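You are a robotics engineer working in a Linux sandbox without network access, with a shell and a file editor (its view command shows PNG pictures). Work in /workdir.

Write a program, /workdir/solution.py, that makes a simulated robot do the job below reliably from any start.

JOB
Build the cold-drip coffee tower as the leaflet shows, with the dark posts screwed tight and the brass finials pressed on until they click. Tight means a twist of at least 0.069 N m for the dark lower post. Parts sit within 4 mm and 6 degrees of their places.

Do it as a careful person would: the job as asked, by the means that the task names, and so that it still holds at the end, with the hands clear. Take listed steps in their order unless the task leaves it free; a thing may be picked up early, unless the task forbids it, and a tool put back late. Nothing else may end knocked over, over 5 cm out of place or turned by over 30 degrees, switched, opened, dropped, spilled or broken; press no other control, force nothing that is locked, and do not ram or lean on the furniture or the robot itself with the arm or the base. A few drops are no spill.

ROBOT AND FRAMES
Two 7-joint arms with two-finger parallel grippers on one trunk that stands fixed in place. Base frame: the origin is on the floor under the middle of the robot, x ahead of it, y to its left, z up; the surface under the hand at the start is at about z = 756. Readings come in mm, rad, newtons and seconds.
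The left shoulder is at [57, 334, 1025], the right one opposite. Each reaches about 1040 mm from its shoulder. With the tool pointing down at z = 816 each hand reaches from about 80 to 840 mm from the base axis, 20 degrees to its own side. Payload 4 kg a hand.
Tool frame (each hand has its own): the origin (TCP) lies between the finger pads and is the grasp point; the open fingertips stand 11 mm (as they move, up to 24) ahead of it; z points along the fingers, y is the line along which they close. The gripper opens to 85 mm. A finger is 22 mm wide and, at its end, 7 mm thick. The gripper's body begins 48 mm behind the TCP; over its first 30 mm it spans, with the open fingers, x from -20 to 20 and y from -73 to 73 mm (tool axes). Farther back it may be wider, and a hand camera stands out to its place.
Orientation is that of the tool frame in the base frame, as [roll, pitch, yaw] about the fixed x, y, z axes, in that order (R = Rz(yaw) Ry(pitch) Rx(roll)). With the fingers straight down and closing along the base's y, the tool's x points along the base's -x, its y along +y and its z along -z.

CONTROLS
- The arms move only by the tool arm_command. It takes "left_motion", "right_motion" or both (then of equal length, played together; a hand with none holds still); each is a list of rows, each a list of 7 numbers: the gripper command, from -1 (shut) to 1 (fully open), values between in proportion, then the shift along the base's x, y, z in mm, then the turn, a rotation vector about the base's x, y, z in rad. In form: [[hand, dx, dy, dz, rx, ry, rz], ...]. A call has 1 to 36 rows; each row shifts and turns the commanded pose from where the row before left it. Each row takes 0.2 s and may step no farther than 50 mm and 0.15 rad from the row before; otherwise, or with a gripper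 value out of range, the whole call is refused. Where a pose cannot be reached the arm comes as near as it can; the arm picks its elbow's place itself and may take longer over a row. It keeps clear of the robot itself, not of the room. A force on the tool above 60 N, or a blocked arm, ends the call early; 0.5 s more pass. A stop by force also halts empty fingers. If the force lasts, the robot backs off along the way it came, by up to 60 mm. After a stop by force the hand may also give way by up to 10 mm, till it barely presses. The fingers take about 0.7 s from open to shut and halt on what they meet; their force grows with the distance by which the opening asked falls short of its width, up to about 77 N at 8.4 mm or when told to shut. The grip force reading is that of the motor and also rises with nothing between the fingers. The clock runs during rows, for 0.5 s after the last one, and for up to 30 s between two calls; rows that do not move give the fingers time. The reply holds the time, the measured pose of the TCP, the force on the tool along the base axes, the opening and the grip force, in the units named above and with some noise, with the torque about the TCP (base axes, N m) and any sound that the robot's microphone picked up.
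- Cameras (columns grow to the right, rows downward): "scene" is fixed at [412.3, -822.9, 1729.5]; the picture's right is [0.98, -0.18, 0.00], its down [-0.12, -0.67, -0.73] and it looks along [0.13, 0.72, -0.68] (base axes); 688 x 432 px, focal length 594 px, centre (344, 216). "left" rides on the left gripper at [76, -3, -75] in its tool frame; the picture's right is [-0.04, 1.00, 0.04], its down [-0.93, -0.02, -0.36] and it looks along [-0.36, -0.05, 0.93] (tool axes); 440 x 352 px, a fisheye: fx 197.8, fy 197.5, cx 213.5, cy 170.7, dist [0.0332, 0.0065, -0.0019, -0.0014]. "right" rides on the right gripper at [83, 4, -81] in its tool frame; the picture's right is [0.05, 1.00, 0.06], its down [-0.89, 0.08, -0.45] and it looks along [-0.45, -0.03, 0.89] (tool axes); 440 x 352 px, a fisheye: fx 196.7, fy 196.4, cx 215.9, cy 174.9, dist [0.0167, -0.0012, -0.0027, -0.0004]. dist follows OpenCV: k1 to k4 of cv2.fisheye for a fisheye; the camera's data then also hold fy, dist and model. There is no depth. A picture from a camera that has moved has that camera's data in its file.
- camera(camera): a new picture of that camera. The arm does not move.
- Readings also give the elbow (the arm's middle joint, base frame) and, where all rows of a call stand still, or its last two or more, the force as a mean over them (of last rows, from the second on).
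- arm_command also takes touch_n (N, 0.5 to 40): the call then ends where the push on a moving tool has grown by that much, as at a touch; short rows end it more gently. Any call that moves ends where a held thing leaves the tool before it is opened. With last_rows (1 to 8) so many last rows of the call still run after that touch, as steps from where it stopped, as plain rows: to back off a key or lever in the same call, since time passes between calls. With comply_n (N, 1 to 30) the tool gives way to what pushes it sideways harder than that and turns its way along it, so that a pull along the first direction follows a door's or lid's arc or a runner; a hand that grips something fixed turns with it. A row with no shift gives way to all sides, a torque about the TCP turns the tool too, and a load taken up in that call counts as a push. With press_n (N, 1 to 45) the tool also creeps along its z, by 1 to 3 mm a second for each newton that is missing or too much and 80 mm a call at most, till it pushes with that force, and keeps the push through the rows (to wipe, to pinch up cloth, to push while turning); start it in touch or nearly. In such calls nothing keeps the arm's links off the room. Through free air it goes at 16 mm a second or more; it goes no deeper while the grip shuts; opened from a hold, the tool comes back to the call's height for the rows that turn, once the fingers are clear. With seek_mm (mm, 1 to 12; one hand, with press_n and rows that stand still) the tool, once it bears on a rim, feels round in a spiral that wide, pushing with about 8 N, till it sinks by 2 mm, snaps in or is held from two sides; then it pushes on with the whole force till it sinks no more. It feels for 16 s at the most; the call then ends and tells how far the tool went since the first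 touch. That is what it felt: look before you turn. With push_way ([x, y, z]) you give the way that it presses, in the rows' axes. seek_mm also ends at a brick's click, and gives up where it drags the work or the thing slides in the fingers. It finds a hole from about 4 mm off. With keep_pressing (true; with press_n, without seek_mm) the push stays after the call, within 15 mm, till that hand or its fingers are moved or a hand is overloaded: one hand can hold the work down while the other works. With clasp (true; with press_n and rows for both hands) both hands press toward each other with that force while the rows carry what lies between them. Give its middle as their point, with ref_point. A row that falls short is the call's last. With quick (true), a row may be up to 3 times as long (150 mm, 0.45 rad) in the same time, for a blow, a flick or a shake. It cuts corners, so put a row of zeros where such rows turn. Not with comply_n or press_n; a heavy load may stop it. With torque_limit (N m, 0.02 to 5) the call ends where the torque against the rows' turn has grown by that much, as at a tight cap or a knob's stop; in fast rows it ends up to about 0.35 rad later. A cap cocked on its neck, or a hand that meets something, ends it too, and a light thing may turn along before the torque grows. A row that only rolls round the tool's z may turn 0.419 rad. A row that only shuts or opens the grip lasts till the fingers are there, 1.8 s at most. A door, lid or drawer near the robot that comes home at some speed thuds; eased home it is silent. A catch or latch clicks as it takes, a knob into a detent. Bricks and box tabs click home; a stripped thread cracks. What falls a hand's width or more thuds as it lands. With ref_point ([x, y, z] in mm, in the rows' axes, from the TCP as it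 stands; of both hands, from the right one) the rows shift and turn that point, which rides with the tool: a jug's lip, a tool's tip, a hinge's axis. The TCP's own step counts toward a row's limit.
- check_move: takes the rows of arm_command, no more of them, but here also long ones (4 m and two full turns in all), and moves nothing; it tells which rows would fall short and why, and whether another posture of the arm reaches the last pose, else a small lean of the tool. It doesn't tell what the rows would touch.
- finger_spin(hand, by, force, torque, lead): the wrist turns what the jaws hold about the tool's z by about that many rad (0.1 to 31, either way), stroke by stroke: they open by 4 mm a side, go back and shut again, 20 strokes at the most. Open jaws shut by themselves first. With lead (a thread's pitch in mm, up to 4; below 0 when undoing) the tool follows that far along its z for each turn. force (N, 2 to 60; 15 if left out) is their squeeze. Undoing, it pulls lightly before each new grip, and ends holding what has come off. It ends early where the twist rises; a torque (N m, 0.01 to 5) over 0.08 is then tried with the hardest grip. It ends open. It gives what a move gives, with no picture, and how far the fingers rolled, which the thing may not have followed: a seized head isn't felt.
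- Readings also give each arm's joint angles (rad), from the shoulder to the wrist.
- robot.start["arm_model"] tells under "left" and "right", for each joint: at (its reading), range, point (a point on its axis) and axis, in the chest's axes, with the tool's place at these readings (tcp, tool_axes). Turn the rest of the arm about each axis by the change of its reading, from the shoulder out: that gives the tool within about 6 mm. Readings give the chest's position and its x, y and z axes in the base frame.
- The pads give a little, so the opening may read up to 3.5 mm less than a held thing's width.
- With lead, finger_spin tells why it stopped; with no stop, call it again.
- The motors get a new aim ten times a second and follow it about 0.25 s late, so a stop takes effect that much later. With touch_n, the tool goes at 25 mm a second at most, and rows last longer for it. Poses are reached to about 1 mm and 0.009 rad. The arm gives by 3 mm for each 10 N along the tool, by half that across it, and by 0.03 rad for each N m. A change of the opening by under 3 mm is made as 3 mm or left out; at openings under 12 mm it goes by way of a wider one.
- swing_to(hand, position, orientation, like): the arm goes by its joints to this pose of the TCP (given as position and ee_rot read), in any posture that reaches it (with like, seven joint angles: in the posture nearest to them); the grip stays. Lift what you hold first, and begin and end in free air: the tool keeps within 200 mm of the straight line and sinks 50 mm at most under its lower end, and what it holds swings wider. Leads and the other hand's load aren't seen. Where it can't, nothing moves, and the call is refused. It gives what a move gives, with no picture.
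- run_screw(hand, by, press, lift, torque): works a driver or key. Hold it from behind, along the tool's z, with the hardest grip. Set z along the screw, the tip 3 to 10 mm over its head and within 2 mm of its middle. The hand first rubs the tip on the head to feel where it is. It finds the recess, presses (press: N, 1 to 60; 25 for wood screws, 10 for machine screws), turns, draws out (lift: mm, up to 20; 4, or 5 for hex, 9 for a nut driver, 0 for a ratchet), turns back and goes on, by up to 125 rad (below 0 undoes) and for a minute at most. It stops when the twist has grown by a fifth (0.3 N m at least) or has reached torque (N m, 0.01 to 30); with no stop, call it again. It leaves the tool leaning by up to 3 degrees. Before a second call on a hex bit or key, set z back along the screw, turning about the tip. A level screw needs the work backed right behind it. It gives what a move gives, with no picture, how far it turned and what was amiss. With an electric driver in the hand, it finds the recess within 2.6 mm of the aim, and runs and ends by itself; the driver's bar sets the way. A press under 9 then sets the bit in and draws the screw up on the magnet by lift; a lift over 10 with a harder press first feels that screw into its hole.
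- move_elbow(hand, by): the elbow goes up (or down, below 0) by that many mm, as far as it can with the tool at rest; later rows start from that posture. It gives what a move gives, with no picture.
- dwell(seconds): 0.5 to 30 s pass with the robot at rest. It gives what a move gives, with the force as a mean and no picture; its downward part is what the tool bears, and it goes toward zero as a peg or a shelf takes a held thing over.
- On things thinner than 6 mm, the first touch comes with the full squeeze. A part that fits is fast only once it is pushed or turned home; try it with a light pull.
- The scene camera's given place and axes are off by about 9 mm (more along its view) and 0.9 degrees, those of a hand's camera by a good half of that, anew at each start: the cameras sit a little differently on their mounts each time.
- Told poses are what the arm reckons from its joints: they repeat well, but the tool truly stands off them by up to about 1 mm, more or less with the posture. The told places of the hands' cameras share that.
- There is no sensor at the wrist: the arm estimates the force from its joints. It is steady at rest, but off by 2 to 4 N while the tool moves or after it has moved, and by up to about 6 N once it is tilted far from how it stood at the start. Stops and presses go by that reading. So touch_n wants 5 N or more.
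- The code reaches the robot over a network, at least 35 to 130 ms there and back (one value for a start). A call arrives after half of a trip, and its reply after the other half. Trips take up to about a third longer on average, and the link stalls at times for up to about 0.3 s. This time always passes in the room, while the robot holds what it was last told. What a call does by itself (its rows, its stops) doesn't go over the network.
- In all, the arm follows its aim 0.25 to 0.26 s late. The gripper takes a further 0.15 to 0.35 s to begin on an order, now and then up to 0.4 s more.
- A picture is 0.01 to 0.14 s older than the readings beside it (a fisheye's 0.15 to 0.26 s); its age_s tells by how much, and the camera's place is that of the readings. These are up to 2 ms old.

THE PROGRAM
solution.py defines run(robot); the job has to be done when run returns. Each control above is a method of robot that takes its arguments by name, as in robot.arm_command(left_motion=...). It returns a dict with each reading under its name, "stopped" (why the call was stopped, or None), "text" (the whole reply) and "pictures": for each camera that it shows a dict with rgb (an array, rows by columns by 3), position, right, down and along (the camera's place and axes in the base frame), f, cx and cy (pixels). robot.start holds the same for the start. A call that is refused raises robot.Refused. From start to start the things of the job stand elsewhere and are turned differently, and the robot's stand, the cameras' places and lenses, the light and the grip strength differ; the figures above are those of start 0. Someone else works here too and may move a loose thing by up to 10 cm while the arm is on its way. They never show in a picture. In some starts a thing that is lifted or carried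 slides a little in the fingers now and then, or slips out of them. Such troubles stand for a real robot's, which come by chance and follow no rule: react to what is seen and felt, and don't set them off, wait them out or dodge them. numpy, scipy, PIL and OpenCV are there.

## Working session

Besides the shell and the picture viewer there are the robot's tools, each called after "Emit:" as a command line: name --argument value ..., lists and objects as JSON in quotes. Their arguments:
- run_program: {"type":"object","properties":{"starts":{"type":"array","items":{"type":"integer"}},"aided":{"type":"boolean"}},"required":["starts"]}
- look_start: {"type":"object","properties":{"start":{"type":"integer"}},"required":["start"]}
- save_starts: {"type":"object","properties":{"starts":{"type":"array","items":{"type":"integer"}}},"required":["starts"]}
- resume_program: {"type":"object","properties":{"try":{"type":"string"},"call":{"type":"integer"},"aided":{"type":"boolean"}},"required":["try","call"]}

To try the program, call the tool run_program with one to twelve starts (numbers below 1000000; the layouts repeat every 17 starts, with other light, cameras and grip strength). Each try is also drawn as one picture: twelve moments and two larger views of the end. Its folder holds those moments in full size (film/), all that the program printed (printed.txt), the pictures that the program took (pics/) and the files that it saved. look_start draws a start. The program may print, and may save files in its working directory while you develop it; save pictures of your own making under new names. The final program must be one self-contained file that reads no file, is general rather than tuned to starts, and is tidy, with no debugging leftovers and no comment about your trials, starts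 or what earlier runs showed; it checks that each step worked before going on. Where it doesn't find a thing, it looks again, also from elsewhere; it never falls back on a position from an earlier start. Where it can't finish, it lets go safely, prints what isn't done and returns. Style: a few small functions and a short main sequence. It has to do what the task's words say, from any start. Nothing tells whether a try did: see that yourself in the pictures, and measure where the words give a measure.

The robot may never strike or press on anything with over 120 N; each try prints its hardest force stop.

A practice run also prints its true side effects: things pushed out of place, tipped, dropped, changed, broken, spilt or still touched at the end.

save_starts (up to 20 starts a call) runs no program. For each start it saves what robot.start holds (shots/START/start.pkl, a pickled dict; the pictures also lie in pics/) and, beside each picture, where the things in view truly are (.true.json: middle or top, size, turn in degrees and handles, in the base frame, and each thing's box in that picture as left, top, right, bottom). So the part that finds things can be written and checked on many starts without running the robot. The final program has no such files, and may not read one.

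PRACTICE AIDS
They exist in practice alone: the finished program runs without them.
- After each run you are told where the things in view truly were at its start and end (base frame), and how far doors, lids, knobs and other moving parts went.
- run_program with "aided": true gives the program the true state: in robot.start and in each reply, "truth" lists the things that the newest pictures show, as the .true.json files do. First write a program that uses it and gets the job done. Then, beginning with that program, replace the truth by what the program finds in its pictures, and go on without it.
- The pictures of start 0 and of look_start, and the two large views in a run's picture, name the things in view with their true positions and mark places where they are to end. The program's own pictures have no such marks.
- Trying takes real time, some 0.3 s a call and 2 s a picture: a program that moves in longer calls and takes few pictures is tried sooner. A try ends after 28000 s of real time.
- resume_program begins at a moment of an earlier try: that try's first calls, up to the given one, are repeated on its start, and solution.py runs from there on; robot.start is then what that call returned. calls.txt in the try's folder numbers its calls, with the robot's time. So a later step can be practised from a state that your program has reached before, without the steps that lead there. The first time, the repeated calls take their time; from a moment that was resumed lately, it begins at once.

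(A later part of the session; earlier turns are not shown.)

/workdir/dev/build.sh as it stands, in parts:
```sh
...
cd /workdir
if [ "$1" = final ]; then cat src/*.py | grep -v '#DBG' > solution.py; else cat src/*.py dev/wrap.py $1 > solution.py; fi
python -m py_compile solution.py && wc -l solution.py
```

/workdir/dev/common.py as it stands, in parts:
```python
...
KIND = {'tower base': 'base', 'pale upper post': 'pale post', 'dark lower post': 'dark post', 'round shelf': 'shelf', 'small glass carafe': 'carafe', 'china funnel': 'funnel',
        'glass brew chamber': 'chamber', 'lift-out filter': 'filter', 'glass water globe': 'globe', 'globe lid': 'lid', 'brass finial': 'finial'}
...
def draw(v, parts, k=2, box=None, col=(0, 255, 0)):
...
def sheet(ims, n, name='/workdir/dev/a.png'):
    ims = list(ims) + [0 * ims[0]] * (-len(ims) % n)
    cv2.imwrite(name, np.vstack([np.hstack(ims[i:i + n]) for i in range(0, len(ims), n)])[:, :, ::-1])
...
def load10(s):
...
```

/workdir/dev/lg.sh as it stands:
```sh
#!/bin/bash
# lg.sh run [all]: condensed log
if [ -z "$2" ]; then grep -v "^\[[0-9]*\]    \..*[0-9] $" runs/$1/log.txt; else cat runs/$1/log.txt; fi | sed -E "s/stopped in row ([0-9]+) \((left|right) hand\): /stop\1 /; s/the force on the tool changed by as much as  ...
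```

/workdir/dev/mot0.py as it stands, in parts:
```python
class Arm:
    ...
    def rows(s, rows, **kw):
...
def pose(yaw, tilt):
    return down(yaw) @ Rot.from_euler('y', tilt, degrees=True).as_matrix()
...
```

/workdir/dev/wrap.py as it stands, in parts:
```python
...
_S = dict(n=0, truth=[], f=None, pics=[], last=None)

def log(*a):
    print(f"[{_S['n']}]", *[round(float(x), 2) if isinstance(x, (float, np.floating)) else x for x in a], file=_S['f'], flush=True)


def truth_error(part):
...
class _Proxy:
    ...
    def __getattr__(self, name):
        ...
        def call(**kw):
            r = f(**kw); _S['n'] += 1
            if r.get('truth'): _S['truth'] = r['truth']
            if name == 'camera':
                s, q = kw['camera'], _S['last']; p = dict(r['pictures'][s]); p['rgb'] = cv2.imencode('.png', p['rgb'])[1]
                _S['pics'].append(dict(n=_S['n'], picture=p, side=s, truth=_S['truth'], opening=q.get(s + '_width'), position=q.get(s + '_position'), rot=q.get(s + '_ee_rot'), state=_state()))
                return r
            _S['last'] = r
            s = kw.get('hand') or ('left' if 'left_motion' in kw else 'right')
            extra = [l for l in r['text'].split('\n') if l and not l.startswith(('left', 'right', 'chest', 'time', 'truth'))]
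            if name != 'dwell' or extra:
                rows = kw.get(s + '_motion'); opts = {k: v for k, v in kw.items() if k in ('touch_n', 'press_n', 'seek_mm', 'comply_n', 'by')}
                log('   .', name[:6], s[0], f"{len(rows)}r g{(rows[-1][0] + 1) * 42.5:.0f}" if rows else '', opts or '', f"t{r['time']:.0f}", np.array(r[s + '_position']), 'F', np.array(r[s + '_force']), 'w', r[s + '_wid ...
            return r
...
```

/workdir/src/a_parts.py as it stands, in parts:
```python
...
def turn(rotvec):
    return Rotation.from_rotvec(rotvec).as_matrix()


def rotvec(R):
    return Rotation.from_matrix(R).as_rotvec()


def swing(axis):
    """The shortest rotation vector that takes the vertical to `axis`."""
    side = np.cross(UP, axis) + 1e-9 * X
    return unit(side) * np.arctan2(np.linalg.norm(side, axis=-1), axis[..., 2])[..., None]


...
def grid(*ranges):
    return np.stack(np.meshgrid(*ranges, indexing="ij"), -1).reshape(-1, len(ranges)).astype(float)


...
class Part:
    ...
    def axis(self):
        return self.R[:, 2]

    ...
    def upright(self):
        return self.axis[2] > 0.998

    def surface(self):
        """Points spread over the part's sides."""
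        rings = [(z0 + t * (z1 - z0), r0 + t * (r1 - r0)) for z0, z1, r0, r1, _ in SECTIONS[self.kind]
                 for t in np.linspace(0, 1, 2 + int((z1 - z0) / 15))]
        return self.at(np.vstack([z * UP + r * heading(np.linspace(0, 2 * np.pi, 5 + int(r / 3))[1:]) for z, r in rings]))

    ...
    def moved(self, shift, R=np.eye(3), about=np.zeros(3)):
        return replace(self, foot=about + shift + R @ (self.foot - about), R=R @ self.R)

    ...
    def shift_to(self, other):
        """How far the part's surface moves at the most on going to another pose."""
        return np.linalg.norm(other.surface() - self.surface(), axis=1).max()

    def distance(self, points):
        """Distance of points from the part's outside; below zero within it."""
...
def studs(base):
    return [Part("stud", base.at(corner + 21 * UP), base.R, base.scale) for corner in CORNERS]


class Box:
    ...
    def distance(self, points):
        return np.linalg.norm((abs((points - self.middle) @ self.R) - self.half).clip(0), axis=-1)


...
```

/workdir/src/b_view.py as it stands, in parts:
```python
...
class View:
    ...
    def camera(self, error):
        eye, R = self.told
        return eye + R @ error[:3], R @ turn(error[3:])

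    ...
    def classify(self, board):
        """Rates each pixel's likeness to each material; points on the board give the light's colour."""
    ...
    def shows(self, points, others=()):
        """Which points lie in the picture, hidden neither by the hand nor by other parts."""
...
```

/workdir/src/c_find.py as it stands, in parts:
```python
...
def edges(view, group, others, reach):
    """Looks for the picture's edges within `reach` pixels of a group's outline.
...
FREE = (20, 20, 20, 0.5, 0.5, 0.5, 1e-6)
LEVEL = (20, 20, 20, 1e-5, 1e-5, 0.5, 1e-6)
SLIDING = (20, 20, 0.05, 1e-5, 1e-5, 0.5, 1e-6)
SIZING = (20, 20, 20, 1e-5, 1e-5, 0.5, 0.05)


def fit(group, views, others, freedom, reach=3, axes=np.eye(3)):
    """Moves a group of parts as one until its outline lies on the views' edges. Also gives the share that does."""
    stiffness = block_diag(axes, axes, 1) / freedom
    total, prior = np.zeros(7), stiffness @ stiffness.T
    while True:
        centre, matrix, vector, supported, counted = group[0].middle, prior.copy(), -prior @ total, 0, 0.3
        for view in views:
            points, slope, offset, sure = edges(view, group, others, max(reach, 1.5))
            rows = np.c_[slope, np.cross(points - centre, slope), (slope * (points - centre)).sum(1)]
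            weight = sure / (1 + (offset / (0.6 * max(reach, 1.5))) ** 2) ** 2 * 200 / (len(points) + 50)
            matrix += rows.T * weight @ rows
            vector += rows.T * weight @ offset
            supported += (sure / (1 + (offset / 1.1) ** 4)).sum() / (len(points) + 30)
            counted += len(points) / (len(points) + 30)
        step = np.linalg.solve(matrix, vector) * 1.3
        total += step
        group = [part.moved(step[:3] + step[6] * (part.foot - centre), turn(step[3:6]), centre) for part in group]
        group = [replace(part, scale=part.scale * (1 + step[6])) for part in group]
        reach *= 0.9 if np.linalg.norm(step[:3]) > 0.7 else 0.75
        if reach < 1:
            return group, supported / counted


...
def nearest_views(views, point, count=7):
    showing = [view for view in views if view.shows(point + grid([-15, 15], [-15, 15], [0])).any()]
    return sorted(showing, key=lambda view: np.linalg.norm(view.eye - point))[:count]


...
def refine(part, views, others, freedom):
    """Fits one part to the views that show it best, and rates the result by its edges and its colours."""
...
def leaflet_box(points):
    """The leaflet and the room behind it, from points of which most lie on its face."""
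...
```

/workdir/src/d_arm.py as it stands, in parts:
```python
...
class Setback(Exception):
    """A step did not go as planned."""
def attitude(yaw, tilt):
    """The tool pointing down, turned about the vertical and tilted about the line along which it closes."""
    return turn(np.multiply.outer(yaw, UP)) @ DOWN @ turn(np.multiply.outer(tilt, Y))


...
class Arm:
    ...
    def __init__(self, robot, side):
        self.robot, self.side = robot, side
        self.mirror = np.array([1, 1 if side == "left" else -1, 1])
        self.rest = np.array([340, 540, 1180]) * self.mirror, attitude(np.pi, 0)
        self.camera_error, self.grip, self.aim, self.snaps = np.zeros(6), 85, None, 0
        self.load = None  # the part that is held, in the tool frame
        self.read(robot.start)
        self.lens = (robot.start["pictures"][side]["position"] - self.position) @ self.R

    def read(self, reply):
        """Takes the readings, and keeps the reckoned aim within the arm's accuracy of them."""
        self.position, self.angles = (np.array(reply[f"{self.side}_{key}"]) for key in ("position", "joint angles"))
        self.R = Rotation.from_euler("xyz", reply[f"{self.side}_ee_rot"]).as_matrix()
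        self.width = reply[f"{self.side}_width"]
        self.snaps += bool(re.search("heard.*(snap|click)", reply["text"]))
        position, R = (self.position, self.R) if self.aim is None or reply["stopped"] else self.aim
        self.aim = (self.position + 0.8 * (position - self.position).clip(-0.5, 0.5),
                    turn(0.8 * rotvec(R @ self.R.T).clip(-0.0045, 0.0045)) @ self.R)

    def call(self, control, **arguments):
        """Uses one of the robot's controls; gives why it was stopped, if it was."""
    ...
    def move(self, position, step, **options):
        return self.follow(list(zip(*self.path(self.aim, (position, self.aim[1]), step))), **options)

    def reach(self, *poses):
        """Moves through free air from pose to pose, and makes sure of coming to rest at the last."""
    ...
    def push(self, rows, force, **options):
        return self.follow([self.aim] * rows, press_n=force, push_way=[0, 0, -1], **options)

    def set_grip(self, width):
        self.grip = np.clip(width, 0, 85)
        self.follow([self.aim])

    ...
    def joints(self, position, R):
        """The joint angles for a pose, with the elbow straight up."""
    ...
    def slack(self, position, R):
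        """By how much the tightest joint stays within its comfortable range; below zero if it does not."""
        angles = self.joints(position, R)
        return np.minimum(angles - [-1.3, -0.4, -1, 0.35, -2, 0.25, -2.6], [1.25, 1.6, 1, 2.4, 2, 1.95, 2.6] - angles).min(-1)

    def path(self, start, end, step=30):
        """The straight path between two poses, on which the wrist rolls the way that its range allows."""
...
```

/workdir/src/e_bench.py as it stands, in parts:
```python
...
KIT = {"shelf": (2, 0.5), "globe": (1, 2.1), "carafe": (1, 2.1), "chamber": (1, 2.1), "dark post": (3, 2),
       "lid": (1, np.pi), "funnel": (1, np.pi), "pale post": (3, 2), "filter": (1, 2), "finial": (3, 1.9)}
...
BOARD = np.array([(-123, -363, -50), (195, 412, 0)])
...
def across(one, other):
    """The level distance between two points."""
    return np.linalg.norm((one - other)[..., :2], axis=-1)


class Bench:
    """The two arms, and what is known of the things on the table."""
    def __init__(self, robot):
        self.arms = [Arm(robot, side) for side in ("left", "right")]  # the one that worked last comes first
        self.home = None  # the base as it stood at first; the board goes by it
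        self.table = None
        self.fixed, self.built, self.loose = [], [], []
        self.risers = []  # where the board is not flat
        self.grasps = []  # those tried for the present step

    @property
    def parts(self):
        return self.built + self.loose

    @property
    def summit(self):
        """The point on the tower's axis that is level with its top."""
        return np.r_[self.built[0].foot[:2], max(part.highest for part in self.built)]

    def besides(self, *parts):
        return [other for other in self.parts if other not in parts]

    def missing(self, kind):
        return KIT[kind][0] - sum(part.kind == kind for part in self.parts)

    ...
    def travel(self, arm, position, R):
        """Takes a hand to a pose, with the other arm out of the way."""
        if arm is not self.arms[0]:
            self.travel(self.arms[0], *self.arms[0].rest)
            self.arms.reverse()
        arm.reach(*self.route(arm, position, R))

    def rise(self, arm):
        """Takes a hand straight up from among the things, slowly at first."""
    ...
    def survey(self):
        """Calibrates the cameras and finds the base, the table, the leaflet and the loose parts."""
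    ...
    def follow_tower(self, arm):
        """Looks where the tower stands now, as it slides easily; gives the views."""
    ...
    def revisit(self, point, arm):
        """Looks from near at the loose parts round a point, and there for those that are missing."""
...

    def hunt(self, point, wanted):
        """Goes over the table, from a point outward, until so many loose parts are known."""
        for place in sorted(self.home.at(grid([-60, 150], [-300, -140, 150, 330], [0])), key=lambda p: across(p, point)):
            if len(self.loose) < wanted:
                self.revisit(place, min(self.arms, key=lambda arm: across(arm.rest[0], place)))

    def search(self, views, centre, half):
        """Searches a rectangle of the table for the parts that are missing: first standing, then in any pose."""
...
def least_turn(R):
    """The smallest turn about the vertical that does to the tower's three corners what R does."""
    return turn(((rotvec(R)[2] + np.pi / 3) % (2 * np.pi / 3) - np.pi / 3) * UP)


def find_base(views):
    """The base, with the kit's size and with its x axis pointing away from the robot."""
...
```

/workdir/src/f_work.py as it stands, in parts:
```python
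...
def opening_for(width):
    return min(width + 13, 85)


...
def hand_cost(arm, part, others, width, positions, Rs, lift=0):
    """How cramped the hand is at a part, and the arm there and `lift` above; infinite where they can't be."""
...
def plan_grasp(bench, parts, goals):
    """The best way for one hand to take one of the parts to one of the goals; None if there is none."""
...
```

```bash
cd /workdir && cat > /tmp/a.py <<'E'
import pickle, sys, numpy as np
V = pickle.load(open(f'/workdir/runs/011_start15/views.pkl','rb'))
for v in V:
    if v['n'] in (95,104,139,177,263,573):
        b=[t for t in v['truth'] if t['name']=='tower base'][0]
        print(v['n'], b['yaw'], [(t['centre'], t['yaw']-b['yaw']) for t in v['truth'] if t['name']=='dark lower post' and t['centre'][2]>855])
E
python /tmp/a.py
cat > src/g_steps.py <<'E'


# ---------------------------------------------------------------- picking and placing

def take_hold(bench, arm, position, R, width):
    """Comes down on a part from just above it and grips it."""
    if arm.move(position, 4, touch_n=8):
        raise Setback("the fingers met something")
    arm.set_grip(width - 7)
    if abs(arm.width - width) > 3:
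        raise Setback("the fingers did not close on it")


def release(bench, arm):
    arm.load = None
    arm.set_grip(max(opening_for(min(arm.width, arm.grip + 20)), arm.grip))
    bench.rise(arm)


def pick(bench, grasp):
    """Makes sure from near that the part is still there, grips it and lifts it."""
    arm, part, (position, R) = grasp.arm, grasp.part, grasp.pick
    bench.grasps.append(grasp)
    arm.grip = opening_for(grasp.width)
    bench.travel(arm, position + max(part.highest + 30 - position[2], 25) * UP, R)
    (seen,), support = fit([part], [bench.look(arm)], bench.besides(part), NUDGED, 4)
    log("seen", seen.foot - part.foot, support, truth_error(seen))  #DBG
    if support < 0.3 or part.shift_to(seen) > 4:
        raise Setback("it is not where it was")
    position = position + seen.middle - part.middle
    take_hold(bench, arm, position, R, grasp.width)
    bench.loose.remove(part)
    centred = seen.moved(arm.R[:, 1] * ((arm.position - position) @ arm.R[:, 1]))
    arm.load = centred.moved(-arm.position @ arm.R, arm.R.T)
    arm.image = see_load(arm, bench.look(arm), arm.load)
    bench.rise(arm)


def see_load(arm, view, guess):
    """How the load appears to lie in the fingers."""
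    (seen,), support = fit([guess.moved(arm.position, arm.R)], [view], [], HELD, 6, arm.R)
    log("load", (seen.middle - arm.position) @ arm.R - guess.middle, np.degrees(rotvec(arm.R.T @ seen.R @ guess.R.T)), support, truth_error(arm.load.moved(arm.position, arm.R)))  #DBG
    return seen.moved(-arm.position @ arm.R, arm.R.T) if support > 0.3 else guess


def watch_load(bench, arm):
    """Looks whether the load has slid in the fingers since it was last seen there; gives the view."""
    view = bench.look(arm)
    old, new = arm.image, see_load(arm, view, arm.image)
    if old.shift_to(new) > 3:
        arm.load, arm.image = arm.load.moved(new.foot - old.foot, new.R @ old.R.T, old.foot), new
        log("SLID", truth_error(arm.load.moved(arm.position, arm.R)))  #DBG
    return view


def aligned(arm, goal, R, height):
    """The tool's pose, turned as little as may be from R, that has the load at some height over its goal."""
    R = goal.R @ turn(-swing(R @ arm.load.axis @ goal.R)) @ goal.R.T @ R
    if goal.kind == "shelf":
        R = least_turn(goal.R @ (R @ arm.load.R).T) @ R
    return goal.foot - R @ arm.load.foot + height * UP, R


def lower(arm, goal, R, entry):
    """Lowers the load until it bears, feeling for the way in if it bears too soon; tells whether it is home."""
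    home, R = aligned(arm, goal, R, 0)
    arm.reach((home + (entry + 4) * UP, R))
    arm.move(home - 8 * UP, 1.5, touch_n=7)
    log("gap", arm.position - home)  #DBG
    for force in (10, 10, 22):
        if arm.holds and arm.position[2] - home[2] > 3.5:
            arm.push(3, force, seek_mm=4)
            log("sought", arm.position - home)  #DBG
    if not arm.holds:
        raise Setback("it slipped out of the fingers")
    return arm.position[2] - home[2] <= 3.5


def insert(bench, grasp, entry):
    """Lines the load up with its place in the tower and lets go once it is home."""
    arm, R = grasp.arm, grasp.put[1]
    bench.travel(arm, *aligned(arm, grasp.goal, R, entry + 15))
    for _ in range(2):
        view = watch_load(bench, arm)
        tower, support = fit(bench.built, [view], bench.loose + [arm.load.moved(arm.position, arm.R)], NUDGED, trust=0.5)
        goal = grasp.goal.moved(tower[0].foot - bench.built[0].foot, tower[0].R @ bench.built[0].R.T, bench.built[0].foot)
        log("seat", goal.foot - grasp.goal.foot, np.degrees(rotvec(goal.R @ grasp.goal.R.T))[2], support, truth_error(tower[0]))  #DBG
        if support < 0.22:
            raise Setback("the tower is not where it was")
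        if lower(arm, grasp.goal if goal.kind == "shelf" else goal, R, entry):
            bench.built.append(grasp.goal)
            return release(bench, arm)
        arm.move(np.r_[arm.position[:2], aligned(arm, goal, R, entry + 15)[0][2]], 3)
    raise Setback("it does not go into its place")


def set_down(bench, arm, place, R):
    bench.travel(arm, *aligned(arm, place, R, 25))
    watch_load(bench, arm)
    lower(arm, place, R, 12)
    bench.loose.append(place)
    release(bench, arm)


# ---------------------------------------------------------------- fastening

def twist(arm, by, force, torque):
    """Spins what is between the fingers; tells whether the twist rose to the torque."""
    return "torque" in arm.call("finger_spin", hand=arm.side, by=by, force=force, torque=torque, lead=1)


def screw_tight(bench, post):
    """Spins a post down its stud and tightens it."""
    position, Rs, width = post.at(109 * UP), attitude(ROLLS, 0), 2 * post.radius
    arm = max(bench.arms, key=lambda arm: min(arm.slack(position + 75 * UP, Rs).max(), 0.15))
    R = Rs[abs(arm.joints(position, Rs)[:, 6]).argmin()]
    arm.grip = opening_for(width)
    bench.travel(arm, position + 30 * UP, R)
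    take_hold(bench, arm, position, R, width)
    if not any(twist(arm, 31, 20, 0.05) for _ in range(4)):
        raise Setback("it does not take the thread")
    if sum(twist(arm, 0.3, 60, torque) for torque in (0.12, 0.12, 0.1)) < 2:
        raise Setback("it does not get tight")
    release(bench, arm)


def press_home(bench, finial):
    """Presses a finial down its pin until it clicks, unless it has done so on being put there."""
    if any(arm.snaps for arm in bench.arms):
        return
    grasp = plan_grasp(bench, [finial], [finial])
    if not grasp:
        raise Setback("no hand can get at it")
    arm, (position, R) = grasp.arm, grasp.pick
    bench.grasps.append(grasp)
    arm.grip = opening_for(grasp.width)
    bench.travel(arm, position + 25 * UP, R)
    take_hold(bench, arm, position + 3.5 * UP, R, grasp.width)
    arm.set_grip(0)
    arm.push(15, 42)
    if not arm.snaps:
        arm.push(15, 45)
    release(bench, arm)
    if not arm.snaps:
        raise Setback("it did not click")


# ---------------------------------------------------------------- the job

@dataclass
class Step:
    kind: str
    seat: str  # the kind of part that it goes on
    height: float  # of its foot over the base's
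    entry: float  # how far above that it meets its seat's rim
    proud: float = 0  # how far above that it rests until it is fastened
    fasten: callable = None


STEPS = [
    *[Step("dark post", "stud", 21, 13, 4, screw_tight)] * 3,
    Step("carafe", "base", 20.5, 6),
    Step("funnel", "carafe", 87, 11),
    Step("shelf", "dark post", 127, 37),
    Step("chamber", "shelf", 119, 18),
    Step("filter", "chamber", 123, 77),
    *[Step("pale post", "dark post", 136, 28)] * 3,
    Step("shelf", "pale post", 245, 19),
    *[Step("finial", "pale post", 255, 9, 2.5, press_home)] * 3,
    Step("globe", "shelf", 238.5, 17),
    Step("lid", "globe", 320.5, 8),
]


def open_places(bench, step):
    """Where a step's part can go next."""
    base, seats = bench.built[0], np.array([part.foot for part in bench.built if part.kind == step.seat])
    seats = seats[seats[:, 2] > seats[-1, 2] - 10]
    taken = [part.foot for part in bench.built if part.kind == step.kind and KIT[step.kind][0] == 3]
    return [Part(step.kind, np.r_[seat[:2], base.at((step.height + step.proud) * UP)[2]], base.R, base.scale)
            for seat in (seats if KIT[step.kind][0] == 3 else [seats.mean(0)])
            if all(across(seat, foot) > 20 for foot in taken)]


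def free_places(bench, part):
    """Roomy places on the board, near the robot, where a part can stand for a while."""
    spots = bench.home.at(grid(*np.linspace(*BOARD + np.outer([1, -1], [part.radius + 15] * 3), 18)[:, :2].T, [0]))
    room = np.min([other.distance(spots + 10 * UP) for other in bench.fixed[1:] + bench.parts]
                  + [across(spots, riser) - 45 for riser in bench.risers], 0)
    merit = np.minimum(room - part.radius, 70) - across(spots, 400 * X) / 12
    return [Part(part.kind, spots[k], np.eye(3), part.scale) for k in np.argsort(-merit)[:12:3] if room[k] > part.radius + 25]


def next_grasp(bench, step, near=None):
    """The grasp that takes a step's part to its place or, failing that, sets something aside to that end.

    What has fallen on the tower is taken first, and then what does not stand upright.
    """
    base = bench.built[0]
    strays = [part for part in bench.loose if across(part.middle, base.foot) < base.radius]
    parts = strays[:1] or [part for part in bench.loose if part.kind == step.kind]
    if not parts:
        raise Setback("it was not found")
    parts = [part for part in parts if not part.upright][:1] or parts
    if near is not None:
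        parts = [min(parts, key=lambda part: across(part.middle, near))]
    grasp = parts[0].kind == step.kind and plan_grasp(bench, parts, open_places(bench, step))
    for part in sorted(bench.loose, key=lambda part: across(part.middle, parts[0].middle))[:4]:
        grasp = grasp or plan_grasp(bench, [part], free_places(bench, part))
    if not grasp:
        raise Setback("no hand can get at it")
    return grasp


def verify(bench):
    """Looks whether the newest part of the tower sits in its place, and notes how it is centred."""
    views = bench.follow_tower(bench.arms[0])
    part = bench.built[-1]
    (seen,), support = fit([part], views, bench.besides(part), SEATED, 4)
    log("placed", seen.middle - part.middle, np.degrees(swing(seen.axis))[:2], part.shift_to(seen), support, truth_error(part))  #DBG
    if support < 0.22 or part.shift_to(seen) > 6:
        return False
    bench.built[-1] = part.moved(0.6 * (seen.middle - part.middle) * [1, 1, 0])
    return True


def place(bench, step):
    """Fetches a step's part and puts it into the tower."""
    grasp = next_grasp(bench, step)
    if step.kind == "shelf" and grasp.arm is not bench.arms[0]:
        bench.follow_tower(grasp.arm)
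    bench.revisit(grasp.part.middle, grasp.arm)
    bench.hunt(grasp.part.middle)
    grasp = next_grasp(bench, step, grasp.part.middle)
    log("==", grasp.part.kind, grasp.arm.side, grasp.cost, "tilt", np.degrees(np.arccos(min(1, -grasp.put[1][2, 2]))), grasp.part.foot, grasp.goal.foot)  #DBG
    pick(bench, grasp)
    if across(grasp.goal.foot, bench.summit) > bench.built[0].radius:
        set_down(bench, grasp.arm, grasp.goal, grasp.put[1])
        raise Setback("no hand can bring it to its place")
    for arm in bench.arms:
        arm.snaps = 0
    insert(bench, grasp, (step.entry - step.proud) * bench.home.scale)
    if not verify(bench):
        bench.loose.append(bench.built.pop())
        raise Setback("it does not sit in its place")


def let_go(bench):
    """Puts back what the working hand still holds, and takes that hand out from among the things."""
    arm = bench.arms[0]
    if arm.load and arm.holds:
        bench.rise(arm)
        return set_down(bench, arm, bench.grasps[-1].part, bench.grasps[-1].pick[1])
    if arm.load:
        lost, goal = arm.load.moved(arm.position, arm.R), bench.grasps[-1].goal
        bench.loose.append(goal if across(lost.foot, goal.foot) < 10 else lost)
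    release(bench, arm)


def persist(bench, action, subject):
    """Does something; after a setback, looks at things anew and tries again."""
    arm = bench.arms[0]
    for attempt in range(8):
        try:
            if attempt:
                spot = np.r_[bench.arms[0].position[:2], bench.home.foot[2]]
                let_go(bench)
                bench.follow_tower(bench.arms[0])
                bench.revisit(spot, bench.arms[0])
                bench.hunt(spot)
            return action(bench, subject)
        except Setback as setback:
            log("SETBACK", setback)  #DBG
            trouble = setback
    raise trouble


def withdraw(bench):
    """Lets go of anything that is still held, at the worst right below the hand, and takes the hands to rest."""
    arm = bench.arms[0]
    with suppress(Setback):
        let_go(bench)
    with suppress(Setback):
        if arm.load:
            arm.move(np.r_[arm.position[:2], bench.table], 3, touch_n=7)
            release(bench, arm)
        bench.travel(arm, *arm.rest)


def run(robot):
    bench, steps = Bench(robot), list(STEPS)
    try:
        bench.survey()
        bench.hunt(bench.summit)
        while steps:
            persist(bench, place, steps[0])
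            if steps[0].fasten:
                bench.built[-1] = bench.built[-1].moved(-steps[0].proud * bench.home.scale * UP)
                persist(bench, steps[0].fasten, bench.built[-1])
                verify(bench)
            bench.grasps.clear()
            steps.pop(0)
    except Setback as setback:
        print(f"Not done: {', '.join(step.kind for step in steps)}. Stopped at the first of these: {setback}.")
    if bench.built:
        withdraw(bench)
E
python - <<'E'
def sub(f,a,b):
    s=open(f).read(); assert s.count(a)==1,(f,a,s.count(a)); open(f,'w').write(s.replace(a,b))
sub('src/c_find.py','''LEVEL = (20, 20, 20, 1e-5, 1e-5, 0.5, 1e-6)
''','')
sub('src/c_find.py','''SIZING = (20, 20, 20, 1e-5, 1e-5, 0.5, 0.05)
''','''SIZING = (20, 20, 20, 1e-5, 1e-5, 0.5, 0.05)
NUDGED = (2, 2, 0.05, 1e-5, 1e-5, 0.003, 1e-6)
SEATED = (5, 5, 5, 0.1, 0.1, 1e-5, 1e-6)
HELD = (3, 0.3, 5, 0.003, 0.1, 0.02, 1e-6)  # in the tool's axes
''')
sub('src/c_find.py','''def fit(group, views, others, freedom, reach=3, axes=np.eye(3)):
    """Moves a group of parts as one until its outline lies on the views' edges. Also gives the share that does."""''','''def fit(group, views, others, freedom, reach=3, axes=np.eye(3), trust=0):
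    """Moves a group of parts as one until its outline lies on the views' edges.

    Also gives the share of the outline that does, which tends to `trust` where little of it shows.
    """''')
sub('src/c_find.py','-prior @ total, 0, 0.3','-prior @ total, 0.3 * trust, 0.3')
sub('src/d_arm.py','''        self.load = None  # the part that is held, in the tool frame
''','''        self.load = self.image = None  # the part that is held, in the tool frame: as it lies and as it appears
''')
sub('src/d_arm.py','''    def read(self, reply):''','''    @property
    def holds(self):
        return self.width > self.grip + 3

    def read(self, reply):''')
sub('src/e_bench.py','''    def hunt(self, point, wanted):
        """Goes over the table, from a point outward, until so many loose parts are known."""''','''    def hunt(self, point):
        """Goes over the table, from a point outward, as long as any part is missing."""''')
sub('src/e_bench.py','if len(self.loose) < wanted:','if any(map(self.missing, KIT)):')
sub('dev/wrap.py','''def log(*a):
    print(f"[{_S['n']}]",''','''def log(*a, quiet=False):
    print(f"[{_S['n']}]" + ' ~' * bool(quiet),''')
sub('dev/lg.sh','''runs/$1/log.txt; else''','''runs/$1/log.txt | grep -v '] ~'; else''')
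E
cat > dev/t2.py <<'E'
from common import *
class Rb: pass
def log(*a, quiet=False):
    if not quiet: print(*[round(float(x), 2) if isinstance(x, (float, np.floating)) else x for x in a])
import common; common.log=log; common.truth_error=lambda p: ''
def bench10(s, search=True):
    V,T,tr,P=load10(s); r=Rb(); r.start=pickle.load(open(f'/workdir/shots/{s}/start.pkl','rb'))
    B=Bench(r); B.home=find_base(V); origin,R=B.home.foot,B.home.R; points=np.vstack(list(P.values()))
    u, v, z = ((points - origin) @ R).T
    B.table = origin[2] + np.median(z[(np.hypot(u, v) < 500) & (abs(z + 12) < 7)])
    B.fixed = [Box(origin, R, *BOARD * B.home.scale), leaflet_box(points[(np.hypot(u, v) < 600) & (u > 150) & (abs(z - 185) < 165)])]
    B.built=[B.home,*studs(B.home)]
    if search: B.search(V,origin+40*X,(340,500))
    return B,V,T,tr
if __name__=='__main__':
  for s in map(int,sys.argv[1:]):
    t0=time.time(); B,V,T,tr=bench10(s); out=[]
    for p in B.loose:
        e=min([t['centre']-p.middle for t in tr if KIND[t['name']]==p.kind]+[np.full(3,999)],key=np.linalg.norm)
        if np.linalg.norm(e)>2.5 or not p.upright: out.append(f'{p.kind} '+(f'{np.hypot(*e[:2]):.1f},{e[2]:.1f}' if np.linalg.norm(e)<15 else '-')+f' t{np.degrees(np.arccos(min(1,p.axis[2]))):.0f}')
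    print(s,len(B.loose),round(B.table-B.home.foot[2],1),' | '.join(out),round(time.time()-t0))
    pickle.dump(dict(base=B.home.__dict__,table=B.table,fixed=[f.__dict__ for f in B.fixed],loose=[p.__dict__ for p in B.loose]),open(f'/workdir/runs/010_start{s}/bench.pkl','wb'))
def cached(s, views=True):
    V,T,tr,P=load10(s) if views else ([],0,0,0); r=Rb(); r.start=pickle.load(open(f'/workdir/shots/{s}/start.pkl','rb')); D=pickle.load(open(f'/workdir/runs/010_start{s}/bench.pkl','rb'))
    B=Bench(r); B.home=Part(**D['base']); B.table=D['table']; B.loose=[Part(**p) for p in D['loose']]; B.built=[B.home,*studs(B.home)]
    B.risers=[p.foot for p in B.loose if p.kind=='shelf']
    for f in D['fixed']: b=Box.__new__(Box); b.__dict__=f; B.fixed.append(b)
    for v in V: v.classify(B.home.at(grid(np.arange(-110, 190, 15), np.arange(-350, 400, 15), [0])))
    return B,V,T,tr
E
cat > dev/t3.py <<'E'
# dry run of the whole job with an ideal robot and ideal fits
from t2 import *
import common
class Mock:
    class Refused(Exception): pass
    def __init__(s, B):
        s.B=B; s.pose={a.side:[a.rest[0].astype(float),a.rest[1]] for a in B.arms}; s.w={'left':85,'right':85}; s.n=s.rows=s.pics=0
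    def reply(s, stopped=None, text=''):
        s.n+=1; r=dict(stopped=stopped,text=text)
        for a in s.B.arms:
            p,R=s.pose[a.side]; r.update({a.side+'_position':p,a.side+'_ee_rot':Rotation.from_matrix(R).as_euler('xyz'),a.side+'_width':s.w[a.side],a.side+'_joint angles':a.joints(p,R)})
        return r
    def arm_command(s, **kw):
        side='left' if 'left_motion' in kw else 'right'; rows=np.array(kw[side+'_motion']); a=[a for a in s.B.arms if a.side==side][0]; s.rows+=len(rows)
        for r in rows:
            assert np.linalg.norm(r[1:4])<=50 and np.linalg.norm(r[4:])<=0.15, r
            s.pose[side]=[s.pose[side][0]+r[1:4],turn(r[4:])@s.pose[side][1]]
            if a.slack(*s.pose[side])<-0.12: print('   SLACK',a.slack(*s.pose[side]))
        g=(rows[-1,0]+1)*42.5
        if len(rows)==1 and g<s.w[side]-1: s.held=g+7 if g>1 else s.held
        elif g>getattr(s,'held',0): s.held=0
        s.w[side]=max(g,s.held)
        return s.reply(text='heard: snap' if kw.get('press_n',0)>40 else '')
    def finger_spin(s,**kw): return s.reply('torque')
def flog(*a,quiet=False):
    if a[0]=='==': print(f'{a[1][:4]}:{a[2][0]}{a[5]:.0f}/{a[3]:.1f}',end=' ')
    if a[0]=='SETBACK': print(a)
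common.log=flog; common.fit=lambda g,*a,**k:(list(g),.6); common.refine=lambda p,*a:(p,.6)
for s in map(int,sys.argv[1:]):
    B,*_=cached(s,False); t0=time.time(); M=Mock(B)
    for a in B.arms: a.robot=M; a.aim=None; a.read(M.reply())
    def look(arm): M.pics+=1
    B.look=look; B.survey=B.hunt=B.search=lambda *a:None; common.Bench=lambda r:B
    print(s,end=' '); run(M); print('|',M.n,'calls',M.rows,'rows',M.pics,'pics',round(time.time()-t0),'s'); common.Bench=Bench
E
(python dev/t3.py 5 8 9 10 11 > /tmp/1.txt 2>&1 & python dev/t3.py 12 13 14 15 16 > /tmp/2.txt 2>&1; wait; cat /tmp/1.txt /tmp/2.txt | cut -c1-420 | head -50)
```

```text
95 -82.0 [([541.0, 204.0, 868.0], 10.0)]
104 -82.0 [([541.0, 204.0, 864.0], 103.0)]
139 -83.0 [([539.0, 204.0, 864.0], 103.0), ([440.0, 247.0, 864.0], 263.0)]
177 -85.0 [([541.0, 203.0, 864.0], 104.0), ([443.0, 249.0, 864.0], 263.0)]
263 -85.0 [([541.0, 203.0, 864.0], 104.0), ([443.0, 249.0, 864.0], 263.0)]
573 -85.0 [([541.0, 203.0, 864.0], 104.0), ([443.0, 248.0, 864.0], 263.0)]
5 dark:r0/0.1 dark:l15/0.3 dark:l15/0.3 cara:l0/0.3 fini:r0/3.1 ('SETBACK', Setback('no hand can bring it to its place'))
lid:r15/0.7 ('SETBACK', Setback('no hand can bring it to its place'))
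fini:r0/3.0 ('SETBACK', Setback('no hand can bring it to its place'))
fini:r0/3.0 ('SETBACK', Setback('no hand can bring it to its place'))
fini:r0/3.2 ('SETBACK', Setback('no hand can bring it to its place'))
cham:r0/0.1 ('SETBACK', Setback('no hand can bring it to its place'))
cham:r0/0.1 ('SETBACK', Setback('no hand can bring it to its place'))
cham:r0/0.1 ('SETBACK', Setback('no hand can bring it to its place'))
Not done: funnel, shelf, chamber, filter, pale post, pale post, pale post, shelf, finial, finial, finial, globe, lid. Stopped at the first of these: no hand can bring it to its place.
| 252 calls 2760 rows 135 pics 29 s
8 dark:r0/0.1 dark:r15/0.2 dark:r15/0.3 cara:r0/0.4 funn:r0/0.9 shel:l12/0.7 cham:r75/1.3 filt:r15/2.1 pale:r15/0.2 pale:r15/0.3 pale:r30/0.4 shel:r24/1.1 lid:r0/0.7 ('SETBACK', Setback('no hand can bring it to its place'))
('SETBACK', Setback('there is no free way for the arm'))
('SETBACK', Setback('there is no free way for the arm'))
('SETBACK', Setback('there is no free way for the arm'))
('SETBACK', Setback('there is no free way for the arm'))
('SETBACK', Setback('there is no free way for the arm'))
('SETBACK', Setback('there is no free way for the arm'))
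('SETBACK', Setback('there is no free way for the arm'))
Not done: finial, finial, finial, globe, lid. Stopped at the first of these: there is no free way for the arm.
| 298 calls 3472 rows 168 pics 35 s
9 dark:r15/0.2 dark:l15/0.2 dark:r30/0.4 cara:l0/0.4 funn:r30/2.3 shel:l0/0.4 cham:r75/1.4 filt:r15/2.1 pale:r15/0.2 pale:r30/0.4 pale:l30/0.5 shel:l0/0.5 fini:r30/3.5 fini:r30/3.5 fini:r30/3.5 glob:l15/0.3 lid:r30/1.5 | 344 calls 4210 rows 174 pics 21 s
10 dark:r0/0.1 dark:r0/0.2 dark:r15/0.2 cara:r0/0.3 funn:r0/0.8 shel:l0/0.4 cham:r15/0.2 filt:r15/2.0 pale:r0/0.2 pale:r15/0.2 pale:r15/0.2 shel:r0/0.5 fini:r0/2.5 fini:r0/3.1 fini:r15/3.8 glob:l30/0.5 lid:r15/1.0 | 334 calls 3827 rows 174 pics 22 s
11 dark:r0/0.2 dark:r0/0.2 dark:r15/0.3 cara:r0/0.2 funn:r0/0.8 shel:r0/0.4 cham:r0/0.1 filt:r0/1.7 pale:r0/0.1 pale:r15/0.2 ('SETBACK', Setback('it was not found'))
('SETBACK', Setback('it was not found'))
('SETBACK', Setback('it was not found'))
('SETBACK', Setback('it was not found'))
('SETBACK', Setback('it was not found'))
('SETBACK', Setback('it was not found'))
('SETBACK', Setback('it was not found'))
('SETBACK', Setback('it was not found'))
Not done: pale post, shelf, finial, finial, finial, globe, lid. Stopped at the first of these: it was not found.
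| 247 calls 2603 rows 141 pics 14 s
12 dark:r15/0.2 dark:l15/0.2 dark:l15/0.3 cara:l0/0.4 funn:r15/1.1 shel:l0/0.3 lid:r15/1.1 ('SETBACK', Setback('no hand can bring it to its place'))
lid:r15/1.1 ('SETBACK', Setback('no hand can bring it to its place'))
lid:r15/0.9 ('SETBACK', Setback('no hand can bring it to its place'))
lid:r15/1.0 ('SETBACK', Setback('no hand can bring it to its place'))
lid:r15/0.7 ('SETBACK', Setback('no hand can bring it to its place'))
lid:r15/0.7 ('SETBACK', Setback('no hand can bring it to its place'))
lid:r15/0.9 ('SETBACK', Setback('no hand can bring it to its place'))
lid:r15/0.7 ('SETBACK', Setback('no hand can bring it to its place'))
Not done: chamber, filter, pale post, pale post, pale post, shelf, finial, finial, finial, globe, lid. Stopped at the first of these: no hand can bring it to its place.
| 290 calls 3205 rows 156 pics 20 s
13 dark:r0/0.1 dark:l15/0.3 dark:r15/0.4 cara:l0/0.3 funn:r0/1.6 shel:l0/0.3 cham:r0/0.1 filt:r0/1.7 pale:r15/0.2 pale:l15/0.3 pale:l15/0.2 shel:l0/0.4 fini:l0/2.7 fini:r0/2.8 fini:l30/3.5 glob:l15/0.3 lid:l15/1.2 | 339 calls 4023 rows 174 pics 23 s
14 dark:r0/0.1 dark:r15/0.2 dark:r0/0.3 cara:l0/0.3 funn:r30/2.4 shel:l0/0.3 cham:l15/0.3 filt:r15/1.9 pale:r15/0.2 pale:l15/0.2 pale:l15/0.3 shel:l0/0.4 fini:r0/2.4 fini:l30/3.1 fini:l30/3.1 glob:l15/0.3 lid:r15/1.0 | 338 calls 3995 rows 174 pics 23 s
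15 dark:l0/0.1 dark:l0/0.1 dark:l0/0.2 cara:l15/0.4 funn:r15/1.1 shel:l0/0.4 cham:l0/0.1 filt:l0/1.6 pale:l0/0.1 pale:l15/0.2 pale:l15/0.2 shel:l0/0.5 fini:l0/2.7 fini:l0/3.0 fini:l30/3.6 glob:l15/0.2 lid:l0/1.0 | 332 calls 3762 rows 174 pics 23 s
16 dark:r0/0.1 dark:r0/0.2 dark:r15/0.3 cara:r0/0.3 funn:r0/0.8 shel:l0/0.4 cham:r0/0.2 filt:r0/1.6 pale:r0/0.1 pale:r15/0.2 pale:r15/0.2 shel:r0/0.5 fini:r45/4.8 fini:r0/2.9 fini:r0/3.0 glob:l30/0.5 lid:r15/1.0 | 334 calls 3822 rows 174 pics 22 s
```

```bash
cd /workdir && cat > solution.py <<'E'
import numpy as np
def run(robot):
    s='left'
    def spin(**kw):
        r=robot.finger_spin(hand=s, **kw)
        p=robot.camera(camera='left'); b=[t for t in p['truth'] if t['name']=='tower base'][0]; d=[t for t in p['truth'] if t['name']=='dark lower post' and t['centre'][2]>855][0]
        print(kw, [l[:40] for l in r['text'].split('\n') if l and not l.startswith(('left', 'right', 'chest', 'truth'))], b['centre'][:2], b['yaw'], d['yaw'])
    spin(by=31, force=20, torque=0.05, lead=1)
    for t in (0.12,0.12,0.1):
        spin(by=0.3, force=60, torque=t, lead=1)
    r=robot.arm_command(left_motion=[[-1,0,0,0,0,0,0]]*6)
    out=[r['left_torque'][2]]
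    for k in range(24):
        r=robot.arm_command(left_motion=[[-1,0,0,0,0,0,0.0175]]+[[-1,0,0,0,0,0,0]]*2)
        out.append(r['left_torque'][2])
        if k%4==3:
            p=robot.camera(camera='left'); b=[t for t in p['truth'] if t['name']=='tower base'][0]; d=[t for t in p['truth'] if t['name']=='dark lower post' and t['centre'][2]>855][0]
            print(out, b['yaw'], d['yaw']); out=[]
    r=robot.arm_command(left_motion=[[0,0,0,0,0,0,0]]*3+[[0,0,0,25,0,0,0]]*4)
    print(r['left_joint angles'], r['left_elbow'], r['left_position'])
    r=robot.move_elbow(hand='left', by=150); print(r['text'][:900])
E
```

```text
(no output)
```

Emit:
resume_program --try "011_start15" --call 99 --aided true

```text
start 15: the program ran to its end; ended at 409 s after 41 calls; force stops 0; side effects: tower low was turned back after it was tightened; picture: runs/014_start15/film.png
truly, at the start (base frame, mm): tower base middle [479.0, 195.0, 788.0], turned -82.0 degrees; pale upper post middle [478.0, 32.0, 835.0], turned -82.0 degrees; pale upper post middle [460.0, -26.0, 835.0], turned -32.0 degrees; pale upper post middle [499.0, -91.0, 835.0], turned 127.0 degrees; round shelf middle [542.0, 387.0, 787.0], turned -82.0 degrees; round shelf middle [363.0, 484.0, 787.0], turned 147.0 degrees; small glass carafe middle [368.0, 333.0, 809.0], turned -82.0 degrees; china funnel middle [646.0, -145.0, 783.0], turned -48.0 degrees; glass brew chamber middle [558.0, 86.0, 811.0], turned -75.0 degrees; lift-out filter middle [532.0, -12.0, 817.0], turned -173.0 degrees; glass water globe middle [556.0, 540.0, 816.0], turned -82.0 degrees; globe lid middle [501.0, -143.0, 785.0], turned 58.0 degrees; dark lower post middle [403.0, 22.0, 843.0], turned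 -82.0 degrees; brass finial middle [417.0, -188.0, 782.0], turned 179.0 degrees; dark lower post middle [401.0, -22.0, 843.0], turned 50.0 degrees; brass finial middle [398.0, -135.0, 782.0], turned 138.0 degrees
truly, at the end (base frame, mm): tower base middle [479.0, 195.0, 788.0], turned -82.0 degrees; pale upper post middle [478.0, 32.0, 835.0], turned -82.0 degrees; pale upper post middle [460.0, -26.0, 835.0], turned -32.0 degrees; pale upper post middle [499.0, -91.0, 835.0], turned 127.0 degrees; round shelf middle [542.0, 387.0, 787.0], turned -82.0 degrees; round shelf middle [363.0, 484.0, 787.0], turned 147.0 degrees; small glass carafe middle [368.0, 333.0, 809.0], turned -82.0 degrees; china funnel middle [646.0, -145.0, 783.0], turned -48.0 degrees; glass brew chamber middle [558.0, 86.0, 811.0], turned -75.0 degrees; lift-out filter middle [532.0, -12.0, 817.0], turned -173.0 degrees; glass water globe middle [556.0, 540.0, 816.0], turned -82.0 degrees; globe lid middle [501.0, -143.0, 785.0], turned 58.0 degrees; dark lower post middle [541.0, 204.0, 864.0], turned 42.0 degrees; brass finial middle [417.0, -188.0, 782.0], turned 179.0 degrees; dark lower post middle [401.0, -22.0, 843.0], turned 50.0 degrees; brass finial middle [398.0, -135.0, 782.0], turned 138.0 degrees
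{'by': 31, 'force': 20, 'torque': 0.05, 'lead': 1} ['time: 335.8', 'fingers rolled: 13.247', 'strokes: 7', 'stopped: the twist at the wrist rose to '] [479.0, 195.0] -82.0 26.0
{'by': 0.3, 'force': 60, 'torque': 0.12, 'lead': 1} ['time: 349.1', 'fingers rolled: 0.017', 'strokes: 2', 'stopped: the twist at the wrist rose to '] [479.0, 195.0] -82.0 18.0
{'by': 0.3, 'force': 60, 'torque': 0.12, 'lead': 1} ['time: 362.3', 'fingers rolled: 0.017', 'strokes: 2', 'stopped: the twist at the wrist rose to '] [479.0, 195.0] -82.0 19.0
{'by': 0.3, 'force': 60, 'torque': 0.1, 'lead': 1} ['time: 375.2', 'fingers rolled: 0.035', 'strokes: 2', 'stopped: the twist at the wrist rose to '] [479.0, 195.0] -82.0 18.0
[-0.09, -0.17, -0.21, -0.14, -0.18] -82.0 22.0
[-0.14, -0.12, -0.13, -0.14] -82.0 26.0
[-0.21, -0.21, -0.15, -0.21] -82.0 30.0
[-0.21, -0.24, -0.15, -0.08] -82.0 34.0
[-0.05, -0.03, -0.03, -0.1] -82.0 38.0
[-0.04, -0.09, -0.01, -0.07] -82.0 42.0
[0.199, 0.475, -0.084, 1.403, 0.04, 1.251, 0.026] [248.9, 296.7, 1398.8] [539.2, 204.9, 995.9]
time: 409.0
left_position: [539.6, 204.9, 996.1]
left_ee_rot: [-3.141, -0.014, -0.312]
left_force: [1.0, 0.7, -1.5]
left_torque: [-0.14, 0.24, -0.11]
left_width: 42.0
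left_gripper_force: 0.1
left_joint angles: [0.199, 0.476, -0.084, 1.4, 0.04, 1.253, 0.026]
left_elbow: [248.9, 296.7, 1398.8]
left hand out of reach, approached as far as the arm can: row 1
right_position: [340.5, -539.3, 1180.5]
right_ee_rot: [3.137, 0.0, -0.002]
right_force: [0.5, 0.3, 0.2]
right_torque: [0.13, -0.02, 0.06]
right_width: 85.2
right_gripper_force: 0.0
right_joint angles: [-0.419, 0.086, 0.253, 1.34, -0.017, 1.716, 0.667]
right_elbow: [92.0, -349.9, 1444.0]
chest position: [0.0, -0.2, 1024.7]
chest axes: [[1.0, 0.0, 0.0], [0.0, 1.0, 0.0], [0.0, 0.0, 1.0]]
```

```bash
cd /workdir
cat > /tmp/a.py <<'E'
import sys; sys.path.insert(0,'/workdir/dev')
from t2 import *
ims=[]
for s,kind in ((8,'finial'),(12,'chamber'),(11,'pale post')):
    B,V,T,tr=cached(s)
    print(s,'base',B.home.foot,B.home.scale)
    for p in B.loose:
        if p.kind==kind and (s==12 or not p.upright):
            others=[o for o in B.fixed+B.parts if o is not p]
            best={}
            for arm,(cost,width,pos,Rs) in itertools.product(B.arms,holds(kind,p.scale,p.upright)):
                c=(hand_cost(arm,p,others,width,p.foot+pos@p.R.T,p.R@Rs,170)+cost).min()
                key=arm.side[0]+str(round(np.degrees(np.arcsin(Rs[0][2,0]))))
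                if c<best.get(key,np.inf): best[key]=round(float(c),1)
            print(p.foot,p.axis,best,sorted((round(o.distance(p.surface()).min()),getattr(o,'kind','box')) for o in others)[:4])
            q=p.middle
    if s==11:
        for t in T:
            if t.kind==kind and min(across(t.foot,p.foot) for p in B.loose if p.kind==kind)>5:
                q=t.middle; print(t.foot, refine(t,V,B.parts,SLIDING)[1],[(p.kind,p.foot) for p in B.loose if across(p.foot,t.foot)<60])
    for v in nearest_views(V,q,3): ims.append(draw(v,B.loose,2,(q,170)))
sheet(ims,3)
E
python /tmp/a.py
```

```text
8 base [ 623.2  -115.37  772.77] 0.9833060235465338
[ 798.4  -429.06  768.53] [-0.82  0.41  0.4 ] {} [(0, 'box'), (53, 'lid'), (61, 'finial'), (79, 'box')]
12 base [624.87  97.54 775.22] 1.0558126466403626
[771.39  68.96 775.23] [ 0. -0.  1.] {'l30': 0.4, 'l45': 0.6, 'l-30': 0.6, 'r30': 0.7, 'r45': 0.7} [(0, 'box'), (22, 'base'), (55, 'stud'), (59, 'box')]
11 base [ 528.81 -163.27  771.6 ] 1.0018039233268865
[ 471. -316.  771.] 0.6742760622687591 [('pale post', array([ 461.37, -347.85,  771.6 ]))]
```

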